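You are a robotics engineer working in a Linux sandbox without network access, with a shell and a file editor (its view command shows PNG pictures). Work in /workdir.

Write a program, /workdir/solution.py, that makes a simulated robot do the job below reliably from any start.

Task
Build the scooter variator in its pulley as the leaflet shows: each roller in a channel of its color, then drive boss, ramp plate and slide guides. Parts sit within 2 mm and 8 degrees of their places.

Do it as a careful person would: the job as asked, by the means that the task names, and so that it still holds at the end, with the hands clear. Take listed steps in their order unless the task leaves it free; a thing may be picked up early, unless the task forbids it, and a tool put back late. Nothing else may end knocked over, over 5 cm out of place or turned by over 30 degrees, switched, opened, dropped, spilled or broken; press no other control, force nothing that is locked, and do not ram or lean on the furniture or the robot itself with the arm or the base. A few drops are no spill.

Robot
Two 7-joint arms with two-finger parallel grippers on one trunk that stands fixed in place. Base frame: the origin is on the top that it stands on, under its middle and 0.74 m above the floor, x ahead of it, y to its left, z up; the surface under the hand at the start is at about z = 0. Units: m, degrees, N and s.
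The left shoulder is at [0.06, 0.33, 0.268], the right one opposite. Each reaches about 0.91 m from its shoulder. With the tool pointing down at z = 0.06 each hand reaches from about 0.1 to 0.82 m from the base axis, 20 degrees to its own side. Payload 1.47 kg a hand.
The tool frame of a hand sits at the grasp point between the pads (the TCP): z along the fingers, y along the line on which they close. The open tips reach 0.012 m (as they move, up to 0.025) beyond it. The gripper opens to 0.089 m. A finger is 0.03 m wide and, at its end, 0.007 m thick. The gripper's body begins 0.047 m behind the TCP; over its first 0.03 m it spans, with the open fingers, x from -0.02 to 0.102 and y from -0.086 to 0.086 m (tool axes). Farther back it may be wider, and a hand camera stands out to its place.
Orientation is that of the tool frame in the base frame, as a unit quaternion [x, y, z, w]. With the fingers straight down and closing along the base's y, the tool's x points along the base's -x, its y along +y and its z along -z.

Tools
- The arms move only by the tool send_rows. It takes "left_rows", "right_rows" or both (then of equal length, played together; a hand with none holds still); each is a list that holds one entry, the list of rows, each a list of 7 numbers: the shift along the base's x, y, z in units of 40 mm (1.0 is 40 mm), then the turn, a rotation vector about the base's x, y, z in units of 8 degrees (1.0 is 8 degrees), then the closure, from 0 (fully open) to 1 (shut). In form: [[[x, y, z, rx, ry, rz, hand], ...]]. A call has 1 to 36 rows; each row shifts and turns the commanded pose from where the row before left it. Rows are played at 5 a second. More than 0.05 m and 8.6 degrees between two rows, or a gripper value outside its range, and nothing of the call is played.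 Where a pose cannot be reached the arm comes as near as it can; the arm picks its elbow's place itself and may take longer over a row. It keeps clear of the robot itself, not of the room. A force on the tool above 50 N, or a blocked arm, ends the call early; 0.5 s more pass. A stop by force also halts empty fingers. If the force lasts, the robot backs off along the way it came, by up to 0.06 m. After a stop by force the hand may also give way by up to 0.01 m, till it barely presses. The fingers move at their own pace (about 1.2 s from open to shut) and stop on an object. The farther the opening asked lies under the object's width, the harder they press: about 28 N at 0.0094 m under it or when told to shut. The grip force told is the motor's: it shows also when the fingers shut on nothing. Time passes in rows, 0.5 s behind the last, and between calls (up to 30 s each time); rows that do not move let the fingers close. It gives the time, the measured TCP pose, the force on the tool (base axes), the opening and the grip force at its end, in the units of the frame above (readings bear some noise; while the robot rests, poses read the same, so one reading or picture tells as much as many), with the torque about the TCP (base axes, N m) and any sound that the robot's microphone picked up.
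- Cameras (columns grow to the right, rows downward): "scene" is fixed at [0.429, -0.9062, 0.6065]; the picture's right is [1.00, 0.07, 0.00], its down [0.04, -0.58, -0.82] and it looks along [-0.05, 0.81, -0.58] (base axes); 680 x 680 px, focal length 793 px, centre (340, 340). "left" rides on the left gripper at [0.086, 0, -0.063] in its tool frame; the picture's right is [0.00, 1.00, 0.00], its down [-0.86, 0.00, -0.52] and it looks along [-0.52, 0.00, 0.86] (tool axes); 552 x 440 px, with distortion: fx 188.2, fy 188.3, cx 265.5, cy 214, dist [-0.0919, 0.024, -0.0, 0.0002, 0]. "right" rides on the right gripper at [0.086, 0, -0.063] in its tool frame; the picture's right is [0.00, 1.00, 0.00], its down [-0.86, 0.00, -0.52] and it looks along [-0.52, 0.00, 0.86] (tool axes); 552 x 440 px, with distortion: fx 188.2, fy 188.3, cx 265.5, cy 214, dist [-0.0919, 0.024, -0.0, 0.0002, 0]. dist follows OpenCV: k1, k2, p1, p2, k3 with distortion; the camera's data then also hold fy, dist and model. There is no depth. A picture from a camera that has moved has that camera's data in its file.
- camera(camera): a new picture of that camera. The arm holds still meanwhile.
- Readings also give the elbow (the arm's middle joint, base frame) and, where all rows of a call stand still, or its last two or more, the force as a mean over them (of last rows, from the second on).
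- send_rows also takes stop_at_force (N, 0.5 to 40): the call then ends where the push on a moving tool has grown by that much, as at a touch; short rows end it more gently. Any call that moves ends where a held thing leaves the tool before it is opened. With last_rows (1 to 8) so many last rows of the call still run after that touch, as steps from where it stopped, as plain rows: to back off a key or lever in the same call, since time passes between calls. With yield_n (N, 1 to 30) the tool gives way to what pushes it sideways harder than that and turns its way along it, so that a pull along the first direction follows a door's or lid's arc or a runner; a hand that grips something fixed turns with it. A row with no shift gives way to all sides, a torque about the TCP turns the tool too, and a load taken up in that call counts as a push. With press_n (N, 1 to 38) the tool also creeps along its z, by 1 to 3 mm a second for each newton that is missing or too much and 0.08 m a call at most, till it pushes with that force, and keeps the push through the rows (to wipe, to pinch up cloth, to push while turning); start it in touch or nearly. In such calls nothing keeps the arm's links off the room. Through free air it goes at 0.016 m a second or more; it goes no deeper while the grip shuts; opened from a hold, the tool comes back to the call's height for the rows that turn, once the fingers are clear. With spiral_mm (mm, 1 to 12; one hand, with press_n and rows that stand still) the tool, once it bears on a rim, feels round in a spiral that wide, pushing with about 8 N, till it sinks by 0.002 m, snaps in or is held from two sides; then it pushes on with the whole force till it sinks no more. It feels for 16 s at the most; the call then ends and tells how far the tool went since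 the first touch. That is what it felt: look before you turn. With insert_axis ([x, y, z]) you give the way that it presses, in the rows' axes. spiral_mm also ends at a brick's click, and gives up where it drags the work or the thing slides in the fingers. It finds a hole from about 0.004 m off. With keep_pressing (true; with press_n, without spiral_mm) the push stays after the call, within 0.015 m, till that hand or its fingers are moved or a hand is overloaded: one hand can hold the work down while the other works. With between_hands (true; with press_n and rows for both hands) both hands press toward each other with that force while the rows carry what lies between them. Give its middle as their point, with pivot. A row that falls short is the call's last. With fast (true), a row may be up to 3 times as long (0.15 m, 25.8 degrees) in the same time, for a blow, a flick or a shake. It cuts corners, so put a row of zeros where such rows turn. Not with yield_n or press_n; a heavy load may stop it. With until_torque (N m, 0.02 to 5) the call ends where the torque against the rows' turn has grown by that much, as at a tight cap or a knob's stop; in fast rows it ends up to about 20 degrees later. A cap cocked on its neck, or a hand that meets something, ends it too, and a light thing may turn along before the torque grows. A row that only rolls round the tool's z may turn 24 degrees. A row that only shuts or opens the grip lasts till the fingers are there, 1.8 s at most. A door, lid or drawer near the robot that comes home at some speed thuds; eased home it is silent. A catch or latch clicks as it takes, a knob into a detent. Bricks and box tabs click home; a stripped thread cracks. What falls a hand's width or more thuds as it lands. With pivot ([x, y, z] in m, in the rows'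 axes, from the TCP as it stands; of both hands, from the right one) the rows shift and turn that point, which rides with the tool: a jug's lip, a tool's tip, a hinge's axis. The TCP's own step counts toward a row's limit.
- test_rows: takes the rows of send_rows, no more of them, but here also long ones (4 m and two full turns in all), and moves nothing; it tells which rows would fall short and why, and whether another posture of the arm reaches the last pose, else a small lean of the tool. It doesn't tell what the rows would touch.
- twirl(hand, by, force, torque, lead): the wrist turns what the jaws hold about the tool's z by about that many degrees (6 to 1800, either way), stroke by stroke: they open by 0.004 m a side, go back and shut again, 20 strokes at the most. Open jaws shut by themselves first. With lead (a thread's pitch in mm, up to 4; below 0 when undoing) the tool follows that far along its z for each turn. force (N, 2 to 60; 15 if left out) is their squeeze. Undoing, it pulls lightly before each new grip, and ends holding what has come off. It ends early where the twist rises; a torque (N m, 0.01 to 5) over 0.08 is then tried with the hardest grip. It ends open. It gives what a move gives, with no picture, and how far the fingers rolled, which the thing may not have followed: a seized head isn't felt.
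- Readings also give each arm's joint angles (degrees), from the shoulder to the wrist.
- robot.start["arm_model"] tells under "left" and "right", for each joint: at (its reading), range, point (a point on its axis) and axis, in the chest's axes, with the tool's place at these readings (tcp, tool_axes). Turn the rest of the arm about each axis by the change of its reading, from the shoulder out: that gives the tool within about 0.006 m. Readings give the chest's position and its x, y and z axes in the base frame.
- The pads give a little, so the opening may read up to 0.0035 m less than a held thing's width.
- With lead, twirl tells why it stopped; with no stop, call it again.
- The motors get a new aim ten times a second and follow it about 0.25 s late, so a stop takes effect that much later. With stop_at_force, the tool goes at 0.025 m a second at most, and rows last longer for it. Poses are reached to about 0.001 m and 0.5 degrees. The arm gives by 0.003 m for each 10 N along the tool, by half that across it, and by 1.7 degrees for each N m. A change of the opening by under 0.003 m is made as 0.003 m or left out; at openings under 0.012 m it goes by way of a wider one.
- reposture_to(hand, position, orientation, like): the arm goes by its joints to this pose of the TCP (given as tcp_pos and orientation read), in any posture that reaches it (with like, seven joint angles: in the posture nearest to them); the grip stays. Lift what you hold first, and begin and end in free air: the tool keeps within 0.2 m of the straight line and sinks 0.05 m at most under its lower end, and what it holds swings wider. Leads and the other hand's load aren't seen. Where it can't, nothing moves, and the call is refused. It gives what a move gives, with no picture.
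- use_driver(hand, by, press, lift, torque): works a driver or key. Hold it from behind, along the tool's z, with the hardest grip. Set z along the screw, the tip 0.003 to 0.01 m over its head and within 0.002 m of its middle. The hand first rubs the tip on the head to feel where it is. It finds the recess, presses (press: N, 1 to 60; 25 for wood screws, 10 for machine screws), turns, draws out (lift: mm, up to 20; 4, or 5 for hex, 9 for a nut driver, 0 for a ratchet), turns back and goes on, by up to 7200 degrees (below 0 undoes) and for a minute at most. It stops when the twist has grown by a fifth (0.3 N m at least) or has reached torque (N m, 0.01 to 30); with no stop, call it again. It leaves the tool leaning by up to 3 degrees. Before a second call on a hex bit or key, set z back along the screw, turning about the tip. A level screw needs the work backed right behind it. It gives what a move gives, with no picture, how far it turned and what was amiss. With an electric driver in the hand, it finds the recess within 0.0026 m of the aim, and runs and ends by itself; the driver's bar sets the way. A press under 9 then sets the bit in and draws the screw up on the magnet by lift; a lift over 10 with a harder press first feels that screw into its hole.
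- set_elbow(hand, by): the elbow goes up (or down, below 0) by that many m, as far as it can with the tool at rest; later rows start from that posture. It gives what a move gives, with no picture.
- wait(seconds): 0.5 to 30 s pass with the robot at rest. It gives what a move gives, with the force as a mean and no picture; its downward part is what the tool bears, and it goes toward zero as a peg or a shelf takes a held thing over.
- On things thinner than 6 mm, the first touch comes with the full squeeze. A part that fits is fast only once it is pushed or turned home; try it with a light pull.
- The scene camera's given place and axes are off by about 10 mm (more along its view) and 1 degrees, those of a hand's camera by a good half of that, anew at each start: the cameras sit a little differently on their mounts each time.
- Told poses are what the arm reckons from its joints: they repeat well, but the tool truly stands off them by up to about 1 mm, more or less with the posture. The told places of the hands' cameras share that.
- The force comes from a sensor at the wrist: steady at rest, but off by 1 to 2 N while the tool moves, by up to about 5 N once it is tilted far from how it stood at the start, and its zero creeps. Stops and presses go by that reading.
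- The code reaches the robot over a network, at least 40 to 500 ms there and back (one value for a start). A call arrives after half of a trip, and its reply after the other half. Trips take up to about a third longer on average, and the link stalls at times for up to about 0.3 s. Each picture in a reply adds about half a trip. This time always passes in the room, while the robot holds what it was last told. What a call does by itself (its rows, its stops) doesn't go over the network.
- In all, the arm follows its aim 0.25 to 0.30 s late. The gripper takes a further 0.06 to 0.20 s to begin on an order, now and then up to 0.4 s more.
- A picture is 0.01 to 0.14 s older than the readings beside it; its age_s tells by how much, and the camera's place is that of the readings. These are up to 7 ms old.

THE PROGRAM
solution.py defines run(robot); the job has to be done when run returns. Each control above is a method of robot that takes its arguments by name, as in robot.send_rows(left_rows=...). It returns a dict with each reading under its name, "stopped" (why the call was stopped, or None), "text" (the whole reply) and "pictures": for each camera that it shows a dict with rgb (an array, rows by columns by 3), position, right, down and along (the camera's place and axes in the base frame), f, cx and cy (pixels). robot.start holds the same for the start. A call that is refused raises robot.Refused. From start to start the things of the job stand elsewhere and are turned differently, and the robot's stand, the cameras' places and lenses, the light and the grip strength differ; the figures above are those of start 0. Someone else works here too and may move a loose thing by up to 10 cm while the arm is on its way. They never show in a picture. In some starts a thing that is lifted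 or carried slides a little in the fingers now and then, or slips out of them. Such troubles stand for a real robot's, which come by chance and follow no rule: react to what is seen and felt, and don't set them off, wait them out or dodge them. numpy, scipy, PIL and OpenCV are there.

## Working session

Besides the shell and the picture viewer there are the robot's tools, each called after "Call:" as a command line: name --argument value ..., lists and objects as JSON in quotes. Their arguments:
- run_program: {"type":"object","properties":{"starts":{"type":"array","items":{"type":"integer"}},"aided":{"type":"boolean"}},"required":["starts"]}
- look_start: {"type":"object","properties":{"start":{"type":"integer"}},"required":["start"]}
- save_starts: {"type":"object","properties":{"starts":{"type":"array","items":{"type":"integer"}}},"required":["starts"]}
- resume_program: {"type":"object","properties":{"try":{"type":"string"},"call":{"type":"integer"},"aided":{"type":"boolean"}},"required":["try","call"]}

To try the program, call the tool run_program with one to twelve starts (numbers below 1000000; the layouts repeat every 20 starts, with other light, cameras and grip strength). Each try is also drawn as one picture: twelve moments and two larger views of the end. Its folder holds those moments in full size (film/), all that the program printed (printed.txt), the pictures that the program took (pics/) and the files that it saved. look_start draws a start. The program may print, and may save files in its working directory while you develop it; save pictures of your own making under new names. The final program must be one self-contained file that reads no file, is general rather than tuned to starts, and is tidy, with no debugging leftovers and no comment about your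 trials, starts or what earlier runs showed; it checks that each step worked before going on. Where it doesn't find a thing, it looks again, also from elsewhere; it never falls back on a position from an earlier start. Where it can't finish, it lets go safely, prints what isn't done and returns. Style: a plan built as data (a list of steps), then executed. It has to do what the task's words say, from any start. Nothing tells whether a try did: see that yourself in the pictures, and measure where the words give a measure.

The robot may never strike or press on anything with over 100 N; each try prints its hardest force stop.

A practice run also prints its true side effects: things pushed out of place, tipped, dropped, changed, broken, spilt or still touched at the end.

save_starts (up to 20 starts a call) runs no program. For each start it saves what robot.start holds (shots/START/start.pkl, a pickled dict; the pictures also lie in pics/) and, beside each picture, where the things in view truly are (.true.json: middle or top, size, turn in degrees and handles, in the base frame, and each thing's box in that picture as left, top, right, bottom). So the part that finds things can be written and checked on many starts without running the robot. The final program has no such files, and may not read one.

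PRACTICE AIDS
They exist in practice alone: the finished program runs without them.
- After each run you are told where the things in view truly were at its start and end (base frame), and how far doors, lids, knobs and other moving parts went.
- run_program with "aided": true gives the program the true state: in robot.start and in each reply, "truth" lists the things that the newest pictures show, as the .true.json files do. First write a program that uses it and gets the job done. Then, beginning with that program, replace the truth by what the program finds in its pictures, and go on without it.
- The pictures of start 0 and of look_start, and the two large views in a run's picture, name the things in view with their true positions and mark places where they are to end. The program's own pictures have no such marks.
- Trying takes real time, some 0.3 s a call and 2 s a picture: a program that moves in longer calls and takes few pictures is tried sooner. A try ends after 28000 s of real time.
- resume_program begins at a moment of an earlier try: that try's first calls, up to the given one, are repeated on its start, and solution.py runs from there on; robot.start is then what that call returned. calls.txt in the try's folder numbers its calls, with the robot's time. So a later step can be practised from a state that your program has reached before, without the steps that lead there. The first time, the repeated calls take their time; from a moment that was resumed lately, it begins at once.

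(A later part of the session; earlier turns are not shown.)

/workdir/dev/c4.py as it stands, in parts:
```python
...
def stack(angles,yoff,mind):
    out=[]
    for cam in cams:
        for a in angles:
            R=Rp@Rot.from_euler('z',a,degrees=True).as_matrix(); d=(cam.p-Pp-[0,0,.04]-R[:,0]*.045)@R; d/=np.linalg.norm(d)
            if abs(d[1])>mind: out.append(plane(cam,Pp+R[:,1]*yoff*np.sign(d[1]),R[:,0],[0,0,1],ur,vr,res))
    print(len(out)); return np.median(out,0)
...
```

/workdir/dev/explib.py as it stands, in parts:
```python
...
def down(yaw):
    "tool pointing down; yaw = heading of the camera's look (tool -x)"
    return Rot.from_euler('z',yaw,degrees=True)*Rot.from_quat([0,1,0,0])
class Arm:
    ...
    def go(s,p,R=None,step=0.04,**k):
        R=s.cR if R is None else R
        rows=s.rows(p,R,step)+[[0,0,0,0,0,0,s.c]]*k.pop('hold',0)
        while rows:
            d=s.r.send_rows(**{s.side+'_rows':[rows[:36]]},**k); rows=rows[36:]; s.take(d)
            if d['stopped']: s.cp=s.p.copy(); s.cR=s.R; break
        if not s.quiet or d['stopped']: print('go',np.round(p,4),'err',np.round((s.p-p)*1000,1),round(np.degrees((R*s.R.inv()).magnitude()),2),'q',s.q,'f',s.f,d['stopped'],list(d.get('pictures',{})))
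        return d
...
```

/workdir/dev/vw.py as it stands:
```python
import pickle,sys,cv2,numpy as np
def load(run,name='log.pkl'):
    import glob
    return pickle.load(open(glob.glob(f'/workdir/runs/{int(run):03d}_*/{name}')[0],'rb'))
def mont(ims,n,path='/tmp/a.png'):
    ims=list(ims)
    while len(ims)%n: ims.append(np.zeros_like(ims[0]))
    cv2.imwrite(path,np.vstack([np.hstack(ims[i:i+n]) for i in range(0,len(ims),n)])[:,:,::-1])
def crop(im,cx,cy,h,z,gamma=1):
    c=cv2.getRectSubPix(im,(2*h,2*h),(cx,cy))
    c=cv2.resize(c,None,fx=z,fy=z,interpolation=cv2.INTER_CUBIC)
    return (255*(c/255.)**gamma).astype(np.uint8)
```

View /tmp/a.png

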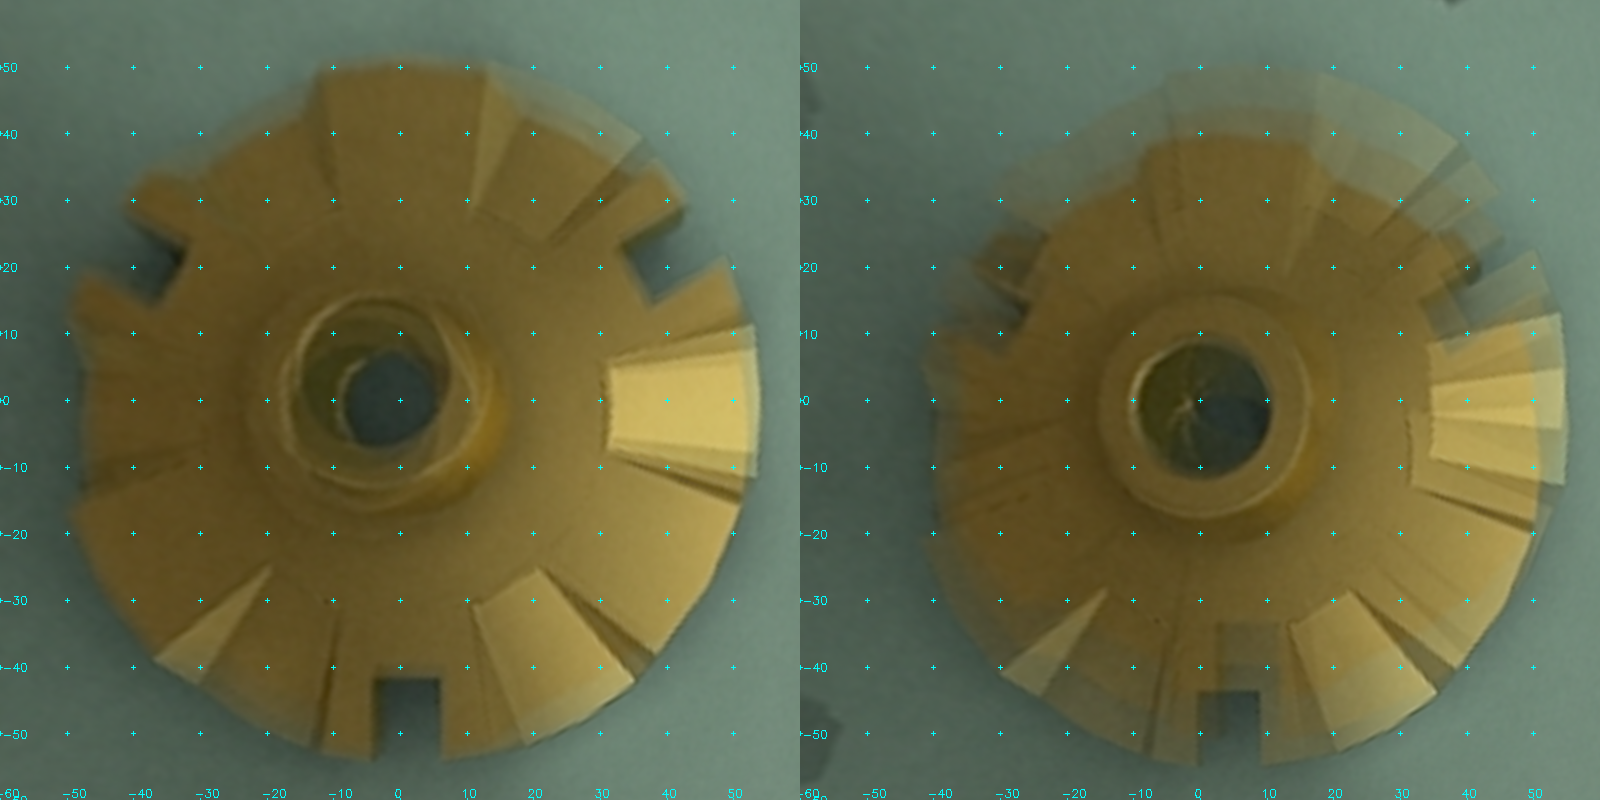

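View /tmp/b.png

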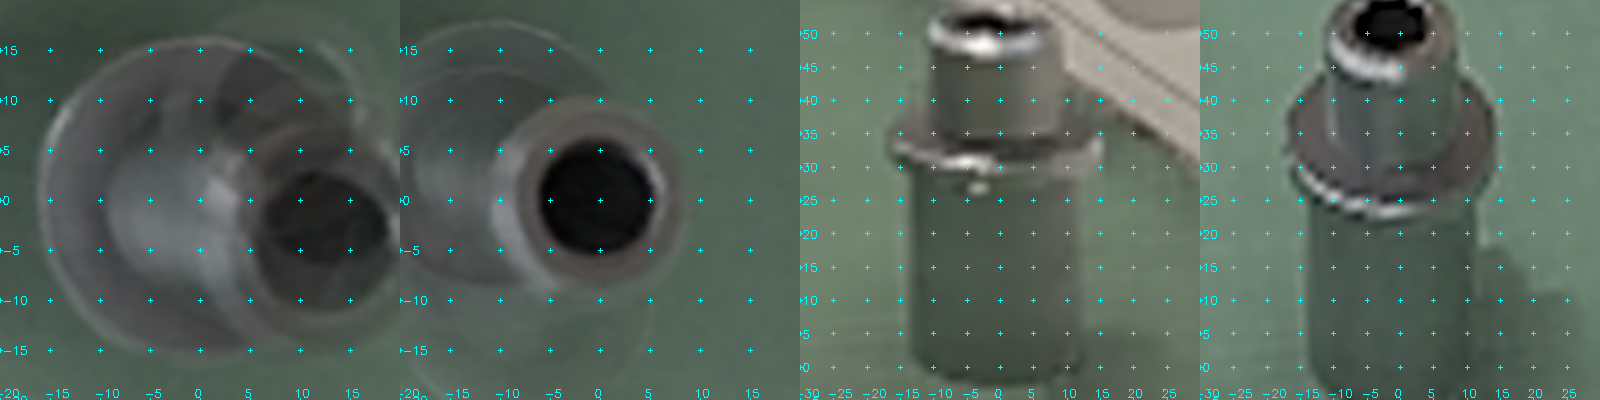

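```bash
cd /workdir && cat > dev/e5.py <<'E'
import re
def run(robot):
    np.set_printoptions(suppress=True,linewidth=200)
    L=Arm(robot,'left'); a=Arm(robot,'right')
    a.go([0.3,-0.55,0.3],down(30)); L.go([0.36,0.36,0.25],down(-60)); L.go([0.36,0.36,0.15],down(-170))
    S=np.array([0.06,0.33]); az=lambda p:np.degrees(np.arctan2(p[1]-S[1],p[0]-S[0]))
    def test(p,rel):
        y0=190; y1=az(p)+rel; mid=(L.cp[:2]+p)/2
        rows=[[*((np.r_[p,.15]-L.cp)/.04),0,0,(y1-y0)/8,0.6],[0,0,-.12/.04,0,0,0,0.6]]
        return robot.test_rows(left_rows=[[list(map(float,r)) for r in rows]])['text']
    for p in ((0.17,0.39),(0.19,0.34),(0.21,0.33),(0.23,0.33),(0.26,0.33),(0.09,0.16),(0.10,0.03),(0.10,-0.03),(0.06,-0.15)):
        for rel in (30,90,180,270,330):
            t=test(np.array(p),rel); t=t.replace('left hand would fall short: ','').replace('(1 is at the shoulder)','').replace('another posture of the arm reaches the last pose','OTHER').replace(' degrees','d')
            print(p,rel,t)
E
cat dev/explib.py dev/e5.py > solution.py
```

```text
(no output)
```

Call:
run_program --starts '[8]' --aided true

```text
start 8: the program ran to its end; ended at 12 s after 48 calls; force stops 1, the hardest at 61 N; side effects: none; picture: runs/007_start8/film.png
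truly, at the start (base frame, m): red roller middle [0.432, 0.569, 0.02], turned -114.0 degrees; yellow roller middle [0.411, 0.521, 0.02], turned -114.0 degrees; red roller middle [0.39, 0.474, 0.02], turned -114.0 degrees; yellow roller middle [0.481, 0.547, 0.02], turned -114.0 degrees; red roller middle [0.461, 0.5, 0.02], turned -114.0 degrees; yellow roller middle [0.44, 0.452, 0.02], turned -114.0 degrees; drive boss middle [0.121, -0.037, 0.025], turned 113.0 degrees; ramp plate middle [0.212, 0.133, 0.01], turned -27.0 degrees; slide guide middle [0.11, 0.064, 0.008], turned 84.0 degrees; slide guide middle [0.171, 0.388, 0.008], turned 73.0 degrees; slide guide middle [0.392, 0.13, 0.008], turned -49.0 degrees; leaflet middle [0.509, 0.013, 0.133], turned -135.0 degrees; roller rest middle [0.436, 0.51, 0.007], turned -114.0 degrees; variator pulley middle [0.357, 0.279, 0.035], turned -135.0 degrees
truly, at the end (base frame, m): red roller middle [0.432, 0.569, 0.02], turned -114.0 degrees; yellow roller middle [0.411, 0.521, 0.02], turned -114.0 degrees; red roller middle [0.39, 0.474, 0.02], turned -114.0 degrees; yellow roller middle [0.481, 0.547, 0.02], turned -114.0 degrees; red roller middle [0.461, 0.5, 0.02], turned -114.0 degrees; yellow roller middle [0.44, 0.452, 0.02], turned -114.0 degrees; drive boss middle [0.121, -0.037, 0.025], turned 113.0 degrees; ramp plate middle [0.212, 0.133, 0.01], turned -27.0 degrees; slide guide middle [0.11, 0.064, 0.008], turned 84.0 degrees; slide guide middle [0.171, 0.388, 0.008], turned 73.0 degrees; slide guide middle [0.392, 0.13, 0.008], turned -49.0 degrees; variator pulley middle [0.357, 0.279, 0.035], turned -135.0 degrees; roller rest middle [0.436, 0.51, 0.007], turned -114.0 degrees; belt cleaner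 can middle [0.255, -0.396, 0.095], turned -121.0 degrees; leaflet middle [0.509, 0.013, 0.133], turned -135.0 degrees
 the robot's body; short by 0.12 m and 0.0d; no clear posture reaches the last pose from here; it does with the tool turned by [0.0, 15.0, 0.0]d about the base axes)
(0.21, 0.33) 330 row 2 (row 2: the arm would meet the robot's body; short by 0.1 m and 0.0d; no clear posture reaches the last pose from here; it does with the tool turned by [-13.0, 8.0, 0.0]d about the base axes)
(0.23, 0.33) 30 row 2 (row 2: joint 2, 4 at its end ; short by 0.011 m and 0.0d; OTHER)
(0.23, 0.33) 90 row 2 (row 2: joint 2, 4 at its end ; short by 0.011 m and 0.0d; OTHER)
(0.23, 0.33) 180 row 2 (row 2: joint 2, 4 at its end ; short by 0.011 m and 0.0d; OTHER)
(0.23, 0.33) 270 row 2 (row 2: joint 2, 4 at its end ; short by 0.011 m and 0.0d; OTHER)
(0.23, 0.33) 330 row 2 (row 2: joint 4, 7 at its end ; short by 0.069 m and 0.0d; OTHER)
(0.26, 0.33) 30 every row is in reach
(0.26, 0.33) 90 every row is in reach
(0.26, 0.33) 180 every row is in reach
(0.26, 0.33) 270 every row is in reach
(0.26, 0.33) 330 every row is in reach
(0.09, 0.16) 30 every row is in reach
(0.09, 0.16) 90 every row is in reach
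(0.09, 0.16) 180 every row is in reach
(0.09, 0.16) 270 every row is in reach
(0.09, 0.16) 330 row 2 (row 2: joint 4, 7 at its end ; short by 0.065 m and 0.0d; OTHER)
(0.1, 0.03) 30 row 2 (row 2: the arm would meet the robot's body; short by 0.031 m and 0.0d; no clear posture reaches the last pose from here)
(0.1, 0.03) 90 row 2 (row 2: the arm would meet the robot's body; short by 0.079 m and 0.0d; no clear posture reaches the last pose from here; it does with the tool turned by [-12.0, 9.0, 0.0]d about the base axes)
(0.1, 0.03) 180 row 2 (row 2: the arm would meet the robot's body; short by 0.031 m and 0.0d; no clear posture reaches the last pose from here)
(0.1, 0.03) 270 every row is in reach
(0.1, 0.03) 330 every row is in reach
(0.1, -0.03) 30 every row is in reach
(0.1, -0.03) 90 every row is in reach
(0.1, -0.03) 180 row 2 (row 2: the arm would meet the robot's body; short by 0.031 m and 0.0d; no clear posture reaches the last pose from here)
(0.1, -0.03) 270 every row is in reach
(0.1, -0.03) 330 row 2 (row 2: the arm would meet the robot's body; short by 0.03 m and 0.0d; no clear posture reaches the last pose from here)
(0.06, -0.15) 30 every row is in reach
(0.06, -0.15) 90 every row is in reach
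(0.06, -0.15) 180 row 1 (row 1: the arm would meet the other arm; short by 0.006 m and 1.0d; OTHER)
(0.06, -0.15) 270 every row is in reach
(0.06, -0.15) 330 every row is in reach
```

```bash
cd /workdir; cut -c1-330 runs/007_start8/printed.txt | head -32
```

```text
go [ 0.3  -0.55  0.3 ] err [ 23.1 219.3  11.4] 7.75 q [52.5, -55.3, -30.1, 138.5, -27.9, 92.7, -170.1] f [-1.5  2.4  1.8] stopped in row 13 (right hand): the force on the tool passed its limit at 61 N (the readings are from after the stop); the commanded pose is now the measured one []
go [0.36 0.36 0.25] err [-0.1  0.4 -0.2] 0.34 q [-28.1, -36.8, 18.6, 144.1, 11.3, 71.4, 103.3] f [ 0.   0.2 -0.1] None []
go [0.36 0.36 0.15] err [ 0.1 -0.2  0.3] 0.34 q [-4.8, -27.5, -0.9, 156.4, -0.5, 51.4, 4.6] f [0.3 0.6 0.2] None []
(0.17, 0.39) 30 row 1, 2 (row 1: the arm would meet the robot's body; short by 0.007 m and 4.0d; no clear posture reaches the last pose from here; it does with the tool turned by [-26.0, 16.0, 0.0]d about the base axes)
(0.17, 0.39) 90 row 1, 2 (row 1: the arm would meet the robot's body; short by 0.027 m and 10.0d; no clear posture reaches the last pose from here)
(0.17, 0.39) 180 row 1, 2 (row 1: the arm would meet the robot's body; short by 0.005 m and 0.0d; no clear posture reaches the last pose from here; it does with the tool turned by [-14.0, 4.0, 0.0]d about the base axes)
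(0.17, 0.39) 270 row 1, 2 (row 1: the arm would meet the robot's body; short by 0.03 m and 17.0d; no clear posture reaches the last pose from here)
(0.17, 0.39) 330 row 1, 2 (row 1: the arm would meet the robot's body; short by 0.012 m and 11.0d; no clear posture reaches the last pose from here; it does with the tool turned by [-15.0, 0.0, 0.0]d about the base axes)
(0.19, 0.34) 30 row 1, 2 (row 1: the arm would meet the robot's body; short by 0.005 m and 4.0d; no clear posture reaches the last pose from here; it does with the tool turned by [3.0, 15.0, 0.0]d about the base axes)
(0.19, 0.34) 90 row 1, 2 (row 1: the arm would meet the robot's body; short by 0.021 m and 11.0d; no clear posture reaches the last pose from here)
(0.19, 0.34) 180 row 2 (row 2: joint 2, 4 at its end ; short by 0.08 m and 0.0d; OTHER)
(0.19, 0.34) 270 row 1, 2 (row 1: the arm would meet the robot's body; short by 0.02 m and 10.0d; no clear posture reaches the last pose from here)
(0.19, 0.34) 330 row 1, 2 (row 1: the arm would meet the robot's body; short by 0.007 m and 6.0d; no clear posture reaches the last pose from here; it does with the tool turned by [-14.0, 6.0, 0.0]d about the base axes)
(0.21, 0.33) 30 row 2 (row 2: the arm would meet the robot's body; short by 0.096 m and 0.0d; no clear posture reaches the last pose from here; it does with the tool turned by [-7.0, 13.0, 0.0]d about the base axes)
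(0.21, 0.33) 90 row 2 (row 2: the arm would meet the robot's body; short by 0.12 m and 1.0d; no clear posture reaches the last pose from here; it does with the tool turned by [-11.0, 11.0, 0.0]d about the base axes)
(0.21, 0.33) 180 row 2 (row 2: joint 2, 4 at its end ; short by 0.055 m and 0.0d; OTHER)
(0.21, 0.33) 270 row 2 (row 2: the arm would meet the robot's body; short by 0.12 m and 0.0d; no clear posture reaches the last pose from here; it does with the tool turned by [0.0, 15.0, 0.0]d about the base axes)
(0.21, 0.33) 330 row 2 (row 2: the arm would meet the robot's body; short by 0.1 m and 0.0d; no clear posture reaches the last pose from here; it does with the tool turned by [-13.0, 8.0, 0.0]d about the base axes)
(0.23, 0.33) 30 row 2 (row 2: joint 2, 4 at its end ; short by 0.011 m and 0.0d; OTHER)
(0.23, 0.33) 90 row 2 (row 2: joint 2, 4 at its end ; short by 0.011 m and 0.0d; OTHER)
(0.23, 0.33) 180 row 2 (row 2: joint 2, 4 at its end ; short by 0.011 m and 0.0d; OTHER)
(0.23, 0.33) 270 row 2 (row 2: joint 2, 4 at its end ; short by 0.011 m and 0.0d; OTHER)
(0.23, 0.33) 330 row 2 (row 2: joint 4, 7 at its end ; short by 0.069 m and 0.0d; OTHER)
(0.26, 0.33) 30 every row is in reach
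(0.26, 0.33) 90 every row is in reach
(0.26, 0.33) 180 every row is in reach
(0.26, 0.33) 270 every row is in reach
(0.26, 0.33) 330 every row is in reach
(0.09, 0.16) 30 every row is in reach
(0.09, 0.16) 90 every row is in reach
(0.09, 0.16) 180 every row is in reach
(0.09, 0.16) 270 every row is in reach
```

```bash
cd /workdir; python3 -c "
import cv2,numpy as np
ims=[cv2.resize(cv2.imread(f'shots/{i}/pics/000_{c}.png'),None,fx=.55,fy=.55,interpolation=cv2.INTER_AREA) for i in (2,4,7,8,11,13,15,16,19) for c in ('right','left')]
cv2.imwrite('/tmp/a.png',np.vstack([np.hstack(ims[r*6:r*6+6]) for r in range(3)]))
im=cv2.imread('runs/007_start8/film.png'); print(im.shape); h=im.shape[0]; cv2.imwrite('/tmp/b.png',cv2.resize(im,None,fx=.7,fy=.7,interpolation=cv2.INTER_AREA))
"; ls runs/007_start8/film
```

```text
(1000, 1280, 3)
00_0s.png
01_0s.png
02_5s.png
03_5s.png
04_5s.png
05_5s.png
06_10s.png
07_10s.png
08_10s.png
09_10s.png
10_12s.png
11_12s.png
```

View /tmp/a.png

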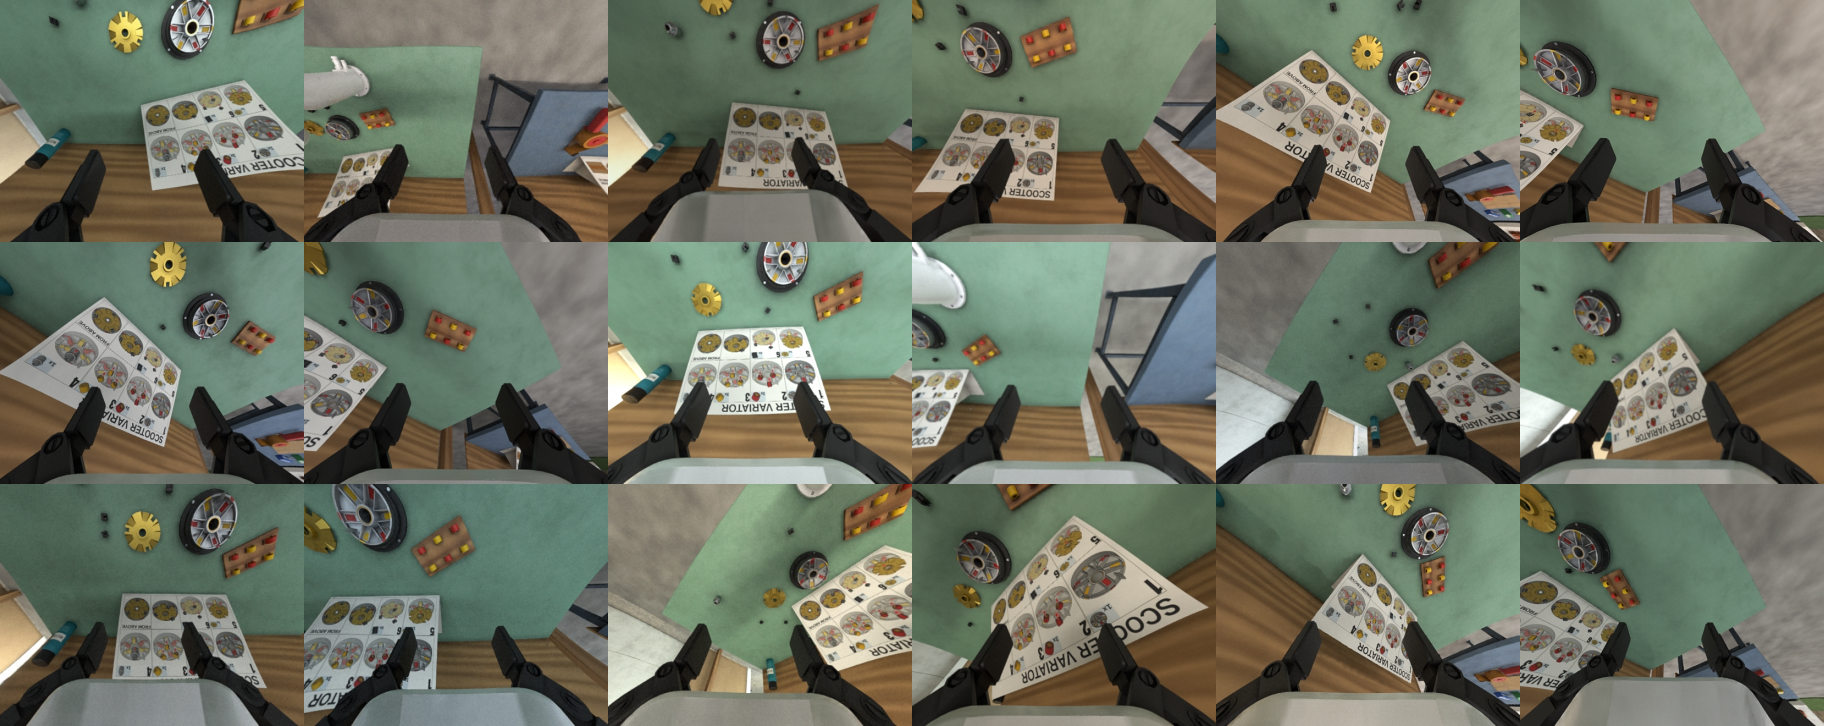

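View /tmp/b.png

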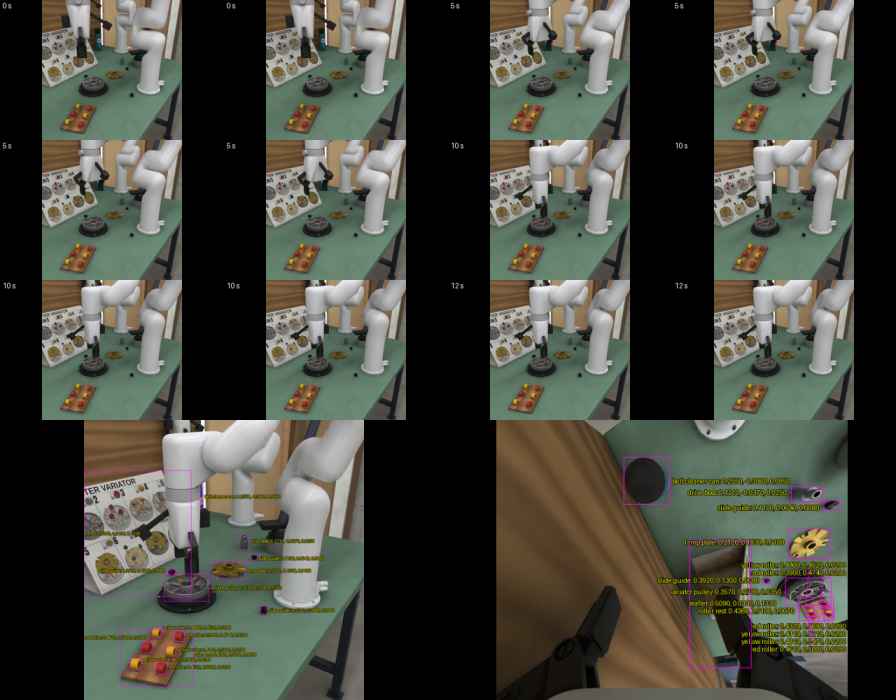

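```bash
cd /workdir; cat > /tmp/m.py <<'E'
import sys; sys.path.insert(0,'dev')
from vw import *; from geo import *; import json
np.set_printoptions(suppress=True,linewidth=200)
for i in range(20):
    d=pickle.load(open(f'shots/{i}/start.pkl','rb')); o=[]
    for s in ('left','right'):
        R=Rot.from_quat(d[s+'_orientation']); p=d['pictures'][s]
        o.append((R.inv().apply(p['position']-d[s+'_tcp_pos'])*1000).round(0)); a=R.inv().apply(p['along']); o.append(np.degrees(np.arctan2(-a[0],a[2])).round(1))
    for s in ('left','right','scene'):
        f=d['pictures'][s]['rgb'].reshape(-1,3).astype(float); k=(f[:,1]>f[:,0]*1.1)&(f[:,1]>f[:,2]*.98)&(f[:,1]>30)
        m=np.median(f[k],0); o.append(f'{m[1]:.0f} {m[0]/m[1]:.2f} {m[2]/m[1]:.2f} |')
    th=[t for c in ('scene','left','right') for t in json.load(open(f'shots/{i}/pics/000_{c}.true.json'))['things']]
    r=sorted({round(float(np.hypot(t['centre'][0]-.06,abs(t['centre'][1])-.33)),3) for t in th if t['name'].endswith('roller')})
    print(i,*o,r[:3],round(d['pictures']['scene']['f']),d['pictures']['scene'].get('dist'),d['left_joint angles'][6],d['right_joint angles'][6])
E
python3 /tmp/m.py; grep -h "" shots/4/pics/000_left.json
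```

```text
0 [ 87.   1. -63.] 31.2 [ 86.  -0. -63.] 31.2 120 0.81 0.88 | 117 0.78 0.85 | 108 0.80 0.85 | [0.337, 0.347, 0.356] 793 None -139.1 151.6
1 [ 87.   1. -63.] 31.1 [ 86.   0. -63.] 31.1 156 0.78 0.89 | 105 0.77 0.86 | 123 0.75 0.87 | [0.231, 0.233, 0.245] 693 None 143.4 -137.7
2 [ 86.   1. -63.] 31.2 [ 86.  -0. -62.] 31.2 135 0.81 0.81 | 123 0.76 0.85 | 114 0.75 0.83 | [0.163, 0.171, 0.172] 780 None 92.3 -137.0
3 [ 85.  -0. -63.] 31.2 [ 86.  -0. -63.] 31.2 138 0.81 0.82 | 98 0.85 0.79 | 130 0.84 0.82 | [0.182, 0.215, 0.23] 933 None 143.9 -137.9
4 [ 86.  -0. -63.] 31.1 [ 81.  -0. -54.] 31.1 128 0.84 0.80 | 105 0.82 0.80 | 111 0.83 0.77 | [0.152, 0.17, 0.205] 760 None 157.2 -129.3
5 [ 86.  -1. -63.] 31.2 [ 86.  -0. -63.] 31.1 116 0.79 0.83 | 128 0.77 0.85 | 117 0.79 0.82 | [0.259, 0.267, 0.286] 764 None -135.6 140.6
6 [ 87.  -0. -63.] 31.3 [ 86.   0. -63.] 31.2 123 0.87 0.82 | 112 0.81 0.86 | 109 0.78 0.90 | [0.166, 0.17, 0.191] 816 None 148.7 -132.5
7 [ 87.  -1. -63.] 31.2 [ 86.   0. -63.] 31.2 134 0.81 0.82 | 137 0.82 0.82 | 119 0.81 0.82 | [0.377, 0.395, 0.419] 934 None 146.1 -131.4
8 [ 86.  -1. -63.] 31.2 [ 86.   0. -63.] 31.2 121 0.79 0.87 | 126 0.79 0.89 | 116 0.76 0.86 | [0.36, 0.399, 0.4] 850 None 146.7 -128.7
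9 [ 86.  -0. -63.] 31.1 [ 86.   0. -63.] 31.1 121 0.79 0.83 | 121 0.85 0.79 | 126 0.79 0.82 | [0.31, 0.346, 0.351] 650 None 140.3 -138.9
10 [ 85.  -0. -63.] 31.2 [ 86.  -0. -63.] 31.2 147 0.83 0.80 | 117 0.84 0.80 | 116 0.78 0.81 | [0.227, 0.245, 0.27] 934 None 143.9 -129.8
11 [ 86.   1. -63.] 31.1 [ 86.  -0. -63.] 31.1 160 0.78 0.87 | 164 0.77 0.85 | 149 0.77 0.85 | [0.204, 0.217, 0.24] 744 None 108.7 -129.6
12 [ 86.  -0. -63.] 31.2 [ 87.   0. -63.] 31.1 120 0.81 0.82 | 117 0.81 0.83 | 106 0.79 0.84 | [0.244, 0.255, 0.276] 730 None 142.3 -135.5
13 [ 85.   0. -63.] 31.2 [ 86.  -1. -63.] 31.1 129 0.80 0.82 | 105 0.79 0.83 | 111 0.82 0.82 | [0.127, 0.152, 0.18] 934 None -130.9 140.5
14 [ 86.  -1. -63.] 31.0 [ 86.   0. -63.] 31.1 133 0.80 0.83 | 124 0.81 0.84 | 129 0.79 0.83 | [0.197, 0.201, 0.206] 743 None 137.9 -131.1
15 [ 86.   0. -63.] 31.1 [ 86.  -0. -63.] 31.1 120 0.74 0.91 | 102 0.76 0.85 | 104 0.72 0.88 | [0.225, 0.251, 0.277] 694 None 154.0 -133.9
16 [ 87.   0. -63.] 31.1 [ 86.   0. -63.] 31.1 105 0.82 0.78 | 142 0.81 0.77 | 116 0.80 0.79 | [0.181, 0.215, 0.228] 749 None -130.2 138.3
17 [ 85.   0. -63.] 31.2 [ 87.  -0. -63.] 31.2 110 0.80 0.83 | 112 0.79 0.81 | 114 0.82 0.83 | [0.238, 0.242, 0.245] 934 None -147.1 -139.4
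18 [ 87.  -0. -63.] 31.1 [ 86.   0. -63.] 31.1 146 0.82 0.83 | 144 0.81 0.82 | 141 0.79 0.82 | [0.186, 0.189, 0.205] 839 None 145.4 -128.4
19 [ 87.  -1. -63.] 31.0 [ 86.   0. -63.] 31.1 116 0.78 0.84 | 129 0.81 0.82 | 106 0.79 0.82 | [0.396, 0.421, 0.443] 834 None 147.2 -139.9
{"position": [0.2668, 0.3845, 0.4022], "right": [-0.0, 1.0, 0.0005], "down": [0.856, -0.0002, 0.517], "along": [0.517, 0.0004, -0.856], "f": 188.2, "cx": 265.5, "cy": 214.0, "fy": 188.3, "dist": [-0.0919, 0.024, -0.0, 0.0002, 0], "model": "radial", "age_s": 0.102}
```

```bash
mkdir -p /workdir/src && cd /workdir && cat > src/10_base.py <<'E'
"""Builds the scooter variator: rollers, drive boss, ramp plate, slide guides.

The hand cameras find every part by fitting its shape to the pictures; the pulley's colour
marks calibrate them. Lengths are in metres, angles in degrees, all in the base frame.
"""
import itertools
from dataclasses import dataclass, field
from functools import cached_property

import cv2
import numpy as np
from scipy.ndimage import map_coordinates
from scipy.optimize import least_squares
from scipy.spatial.transform import Rotation

MM = 0.001
UP = np.array([0.0, 0.0, 1.0])
HANDS = ("left", "right")


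class Failed(Exception):
    """A step could not be carried out."""


# ---------------------------------------------------------------- geometry

def turn(axis, degrees):
    """Rotation matrix (or a stack of them) about the axis 'x', 'y' or 'z'."""
    angle = np.radians(np.asarray(degrees, float))
    k = "xyz".index(axis)
    i, j = (k + 1) % 3, (k + 2) % 3
    matrix = np.zeros(angle.shape + (3, 3))
    matrix[..., k, k] = 1
    matrix[..., i, i] = matrix[..., j, j] = np.cos(angle)
    matrix[..., j, i] = np.sin(angle)
    matrix[..., i, j] = -np.sin(angle)
    return matrix


def wrap(degrees, period=360):
    return (degrees + period / 2) % period - period / 2


def bearing(vector):
    vector = np.asarray(vector)
    return np.degrees(np.arctan2(vector[..., 1], vector[..., 0]))


def norm(vector):
    return np.linalg.norm(vector, axis=-1)


def polar(radius, degrees, z=0.0):
    radius, angle, z = np.broadcast_arrays(radius, np.radians(degrees), z)
    return np.stack([radius * np.cos(angle), radius * np.sin(angle), z], -1)


def ring(radius, z, count):
    return polar(radius, np.arange(count) * 360 / count, z)


def lattice(*axes):
    """All combinations of the values on the axes, one to a row."""
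    return np.stack(np.meshgrid(*axes, indexing="ij"), -1).reshape(-1, len(axes)).astype(float)


def span(half, step):
    return np.arange(-half, half + step / 2, step)


def placed(points, spots):
    """The points, set down at each spot (x, y, yaw)."""
    spots = np.asarray(spots, float)
    return points @ np.swapaxes(turn("z", spots[..., 2]), -1, -2) + (spots * [1, 1, 0])[..., None, :]


E
cat > src/20_view.py <<'E'
# ---------------------------------------------------------------- pictures

MAT_COLOUR = np.array([0.80, 1.0, 0.83], np.float32)


def ramp(value, zero, one):
    return np.clip((value - zero) / (one - zero), 0, 1)


class View:
    """A hand camera's picture. mount is the camera's shift and turn from its told place."""

    def __init__(self, picture, mount):
        self.picture = picture
        self.size = np.array(picture["rgb"].shape[1::-1])
        self.focal = np.array([picture["f"], picture.get("fy", picture["f"])])
        self.centre = np.array([picture["cx"], picture["cy"]])
        self.lens = np.array(picture.get("dist", np.zeros(5)), float)
        self.set_mount(mount)

    def set_mount(self, mount):
        told = np.column_stack([self.picture[name] for name in ("right", "down", "along")])
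        told = Rotation.from_matrix(told)
        self.position = self.picture["position"] + told.apply(mount[:3])
        self.axes = (told * Rotation.from_rotvec(mount[3:], degrees=True)).as_matrix()

    def project(self, points):
        local = (points - self.position) @ self.axes
        depth = np.maximum(local[..., 2], 1e-3)
        x, y = local[..., 0] / depth, local[..., 1] / depth
        k1, k2, p1, p2, k3 = self.lens
        r2 = np.minimum(x * x + y * y, 9.0)
        scale = 1 + r2 * (k1 + r2 * (k2 + r2 * k3))
        bent = np.stack([x * scale + 2 * p1 * x * y + p2 * (r2 + 2 * x * x),
                         y * scale + 2 * p2 * x * y + p1 * (r2 + 2 * y * y)], -1)
        return bent * self.focal + self.centre

    def rays(self, pixels):
        pixels = np.asarray(pixels, float)
        flat = ((pixels - self.centre) / self.focal).reshape(-1, 1, 2)
        flat = cv2.undistortPointsIter(flat, np.eye(3), self.lens, None, None, (3, 20, 1e-8))
        rays = np.column_stack([flat[:, 0], np.ones(len(flat))]) @ self.axes.T
        return (rays / norm(rays)[:, None]).reshape(pixels.shape[:-1] + (3,))

    def at_height(self, pixels, z):
        rays = self.rays(pixels)
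        return self.position + rays * (z - self.position[2]) / np.minimum(rays[..., 2:], -1e-3)

    def sample(self, image, points):
        """The image's values where the points show; nan outside the picture."""
        pixels = np.rint(self.project(points))
        inside = ((pixels >= 0) & (pixels < self.size)).all(-1)
        pixels = np.clip(pixels, 0, self.size - 1).astype(int)
        return np.where(inside, image[pixels[..., 1], pixels[..., 0]], np.nan)

    @cached_property
    def colours(self):
        """The picture, balanced on the green mat, whose brightness becomes 1."""
        rgb = self.picture["rgb"].astype(np.float32)
        red, green, blue = np.moveaxis(cv2.blur(rgb, (5, 5)), -1, 0)
        greenish = (green > 1.1 * red) & (green > blue) & (green < 1.6 * np.minimum(red, blue))
        if greenish.mean() < 0.01:
            return rgb / max(float(np.median(rgb)), 1.0)
        return rgb * (MAT_COLOUR / np.median(rgb[greenish], axis=0).clip(1))

    @cached_property
    def looks(self):
        """For each material, how much each pixel looks like it (0 to 1)."""
        red, green, blue = np.moveaxis(cv2.GaussianBlur(self.colours, (0, 0), 0.8) + 0.02, -1, 0)
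        r, b = red / green, blue / green
        neutral = ramp(np.minimum(r, b), 0.80, 0.88) * ramp(np.maximum(r, b), 0.88, 0.95) \
            * ramp(np.maximum(r, b), 1.25, 1.15)
        return {
            "mat": ramp(np.maximum(r, b), 0.97, 0.90) * ramp(np.minimum(r, b), 0.60, 0.68)
            * ramp(green, 0.25, 0.35),
            "paper": neutral * ramp(green, 0.55, 0.8),
            "grey": neutral * ramp(green, 0.35, 0.55),
            "dark": ramp(np.maximum(red, green), 0.62, 0.42),
            "red": ramp(r, 1.7, 2.3) * ramp(red, 0.3, 0.45) * ramp(b, 0.55, 0.7),
            "gold": ramp(b, 0.62, 0.48) * ramp(r, 1.55, 1.42) * ramp(r, 0.9, 1.05),
            "yellow": ramp(b, 0.42, 0.28) * ramp(r, 1.55, 1.42) * ramp(r, 0.9, 1.05),
        }


def match(views, pattern, spots):
    """How well a pattern of (points, material, weight) fits the views at each spot."""
    total = np.zeros(len(spots))
    for points, material, weight in pattern:
        points = placed(points, spots)
        values = np.array([view.sample(view.looks[material], points) for view in views])
        seen = np.isfinite(values).sum((0, 2))
        total += weight * np.nansum(values, (0, 2)) / np.maximum(seen, values.shape[2])
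    return total


def best_match(views, pattern, spots):
    scores = np.concatenate([match(views, pattern, spots[i:i + 4000]) for i in range(0, len(spots), 4000)])
    return spots[scores.argmax()], scores.max()


E
cat > src/30_room.py <<'E'
# ---------------------------------------------------------------- the room

LEAFLET_HALF_WIDTH, LEAFLET_HALF_DEPTH, LEAFLET_HEIGHT, LEAFLET_LEAN = 0.21, 0.0965, 0.265, 0.60


def leaflet_face(across, heights):
    across, z = lattice(across, heights).T
    return np.column_stack([across, z * LEAFLET_LEAN - LEAFLET_HALF_DEPTH, z])


def find_leaflet(views):
    """The leaflet's spot (x, y, yaw) and how well it fits."""
    def pattern(gap):
        across, heights = span(0.2, 0.04), np.linspace(0.03, 0.23, 4)
        inner, outer = LEAFLET_HALF_WIDTH - gap, LEAFLET_HALF_WIDTH + gap
        front = leaflet_face(across, [0]) - [0, gap, 0]
        return [(leaflet_face(across, [gap]), "paper", 1), (front, "mat", 1),
                (leaflet_face([-inner, inner], heights), "paper", 1),
                (leaflet_face([-outer, outer], heights), "paper", -1),
                (leaflet_face(across[::2], [LEAFLET_HEIGHT - gap]), "paper", 0.5),
                (leaflet_face(across[::2], [LEAFLET_HEIGHT + gap]), "paper", -0.5)]

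    spots = lattice(np.arange(0.3, 0.85, 0.025), span(0.6, 0.025), np.arange(-180, 1, 7.5))
    spot, score = best_match(views, pattern(0.02), spots)
    for gap, step in ((0.012, 0.008), (0.007, 0.003)):
        near = lattice(span(4 * step, step), span(4 * step, step), span(800 * step, 200 * step))
        spot, score = best_match(views, pattern(gap), spot + near)
    return spot, score


def mat_points(view):
    """Points on the outline of the bare mat, as far as the view shows it clearly."""
    mat = cv2.morphologyEx((view.looks["mat"] > 0.5).astype(np.uint8), cv2.MORPH_OPEN, np.ones((9, 9)))
    count, labels, stats, _ = cv2.connectedComponentsWithStats(mat)
    if count < 2:
        return np.zeros((0, 2))
    rows, columns = np.nonzero((labels == 1 + stats[1:, cv2.CC_STAT_AREA].argmax())[::3, ::3])
    points = view.at_height(np.column_stack([columns, rows]) * 3, 0.0)
    return points[norm(points - view.position) < 2.6 * view.position[2], :2]


E
cat > dev/ld.py <<'E'
import glob,pickle,json,sys,time
import numpy as np
np.set_printoptions(suppress=True,linewidth=200)
exec(compile(''.join(open(f).read() for f in sorted(glob.glob('/workdir/src/*.py'))),'solution_src','exec'))
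sys.path.insert(0,'/workdir/dev')
from vw import *
def truth(i):
    th={}
    for cam in ('scene','left','right'):
        for t in json.load(open(f'/workdir/shots/{i}/pics/000_{cam}.true.json'))['things']: th.setdefault((t['name'],tuple(t['centre'])),t)
    return list(th.values())
def start(i): return pickle.load(open(f'/workdir/shots/{i}/start.pkl','rb'))
E
cat > /tmp/t.py <<'E'
exec(open('/workdir/dev/ld.py').read())
ims=[]
for i in range(20):
    d=start(i); V=[View(d['pictures'][s],np.zeros(6)) for s in HANDS]; T=truth(i)
    t0=time.time(); sp,sc=find_leaflet(V); t=[t for t in T if t['name']=='leaflet'][0]; P=[t for t in T if 'pulley' in t['name']][0]
    pts=np.vstack([mat_points(v) for v in V]); n=polar(1,P['yaw']+90)[:2]
    print(i,((sp[:2]-t['centre'][:2])@turn('z',t['yaw'])[:2,:2]*1000).round(),round(sp[2]-t['yaw'],1),round(sc,2),round(time.time()-t0,1),'wall',((pts-P['centre'][:2])@n).max().round(3),'hands',[round(((pts@n).max()-np.array(d[s+'_tcp_pos'][:2])@n),2) for s in HANDS])
    if i in (0,3,11,16,7,13):
        v=V[1]; im=v.picture['rgb'].copy()
        for u in v.project(placed(leaflet_face(span(.21,.03),[0,.13,.265]),[*t['centre'][:2],t['yaw']])): cv2.circle(im,tuple(np.int32(u)),2,(255,0,255),-1)
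        L=v.looks; ims+=[im,(np.dstack([L['paper']+L['red']+L['gold']*.6+L['yellow']*.4,L['mat']*.5+L['paper']+L['gold']*.5+L['yellow']*.5,L['paper']+L['dark']*.6]).clip(0,1)*255).astype(np.uint8)]
mont([cv2.resize(i,None,fx=.8,fy=.8) for i in ims],4)
E
python3 /tmp/t.py
```

```text
0 [-1.  4.] -0.4 2.84 0.3 wall 0.495 hands [np.float64(0.27), np.float64(0.6)]
1 [ 2. -3.] -0.3 2.62 0.3 wall 0.483 hands [np.float64(0.36), np.float64(0.28)]
2 [ 5. -0.] 0.6 2.24 0.3 wall 0.488 hands [np.float64(0.72), np.float64(0.33)]
3 [-4.  2.] 1.0 2.93 0.3 wall 0.488 hands [np.float64(0.37), np.float64(0.25)]
4 [ 4. -3.] -0.9 2.78 0.2 wall 0.477 hands [np.float64(0.38), np.float64(0.35)]
5 [0. 3.] 0.7 2.75 0.3 wall 0.49 hands [np.float64(0.29), np.float64(0.68)]
6 [ 8. -1.] 0.3 2.92 0.2 wall 0.481 hands [np.float64(0.37), np.float64(0.29)]
7 [-6. -4.] 0.6 3.17 0.3 wall 0.477 hands [np.float64(0.66), np.float64(0.34)]
8 [-0. -6.] 1.0 3.18 0.3 wall 0.484 hands [np.float64(0.61), np.float64(0.32)]
9 [-2.  1.] 1.0 2.78 0.3 wall 0.494 hands [np.float64(0.69), np.float64(0.28)]
10 [ 9. -4.] -1.2 2.59 0.2 wall 0.477 hands [np.float64(0.38), np.float64(0.39)]
11 [ 3. -8.] -0.2 3.18 0.2 wall 0.474 hands [np.float64(0.49), np.float64(0.29)]
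12 [-1. -3.] 1.1 2.27 0.2 wall 0.488 hands [np.float64(0.32), np.float64(0.28)]
13 [-6. -5.] -0.1 2.89 0.2 wall 0.478 hands [np.float64(0.29), np.float64(0.63)]
14 [-13.  -4.] 0.0 2.56 0.2 wall 0.472 hands [np.float64(0.35), np.float64(0.34)]
15 [-3.  9.] 0.6 2.43 0.2 wall 0.485 hands [np.float64(0.33), np.float64(0.35)]
16 [ -0. -12.] 0.4 2.68 0.3 wall 0.474 hands [np.float64(0.29), np.float64(0.65)]
17 [6. 5.] -0.8 2.79 0.3 wall 0.488 hands [np.float64(0.36), np.float64(0.23)]
18 [-5.  1.] -1.1 3.18 0.3 wall 0.483 hands [np.float64(0.32), np.float64(0.3)]
19 [ 9. -6.] -0.6 2.37 0.2 wall 0.477 hands [np.float64(0.62), np.float64(0.25)]
```

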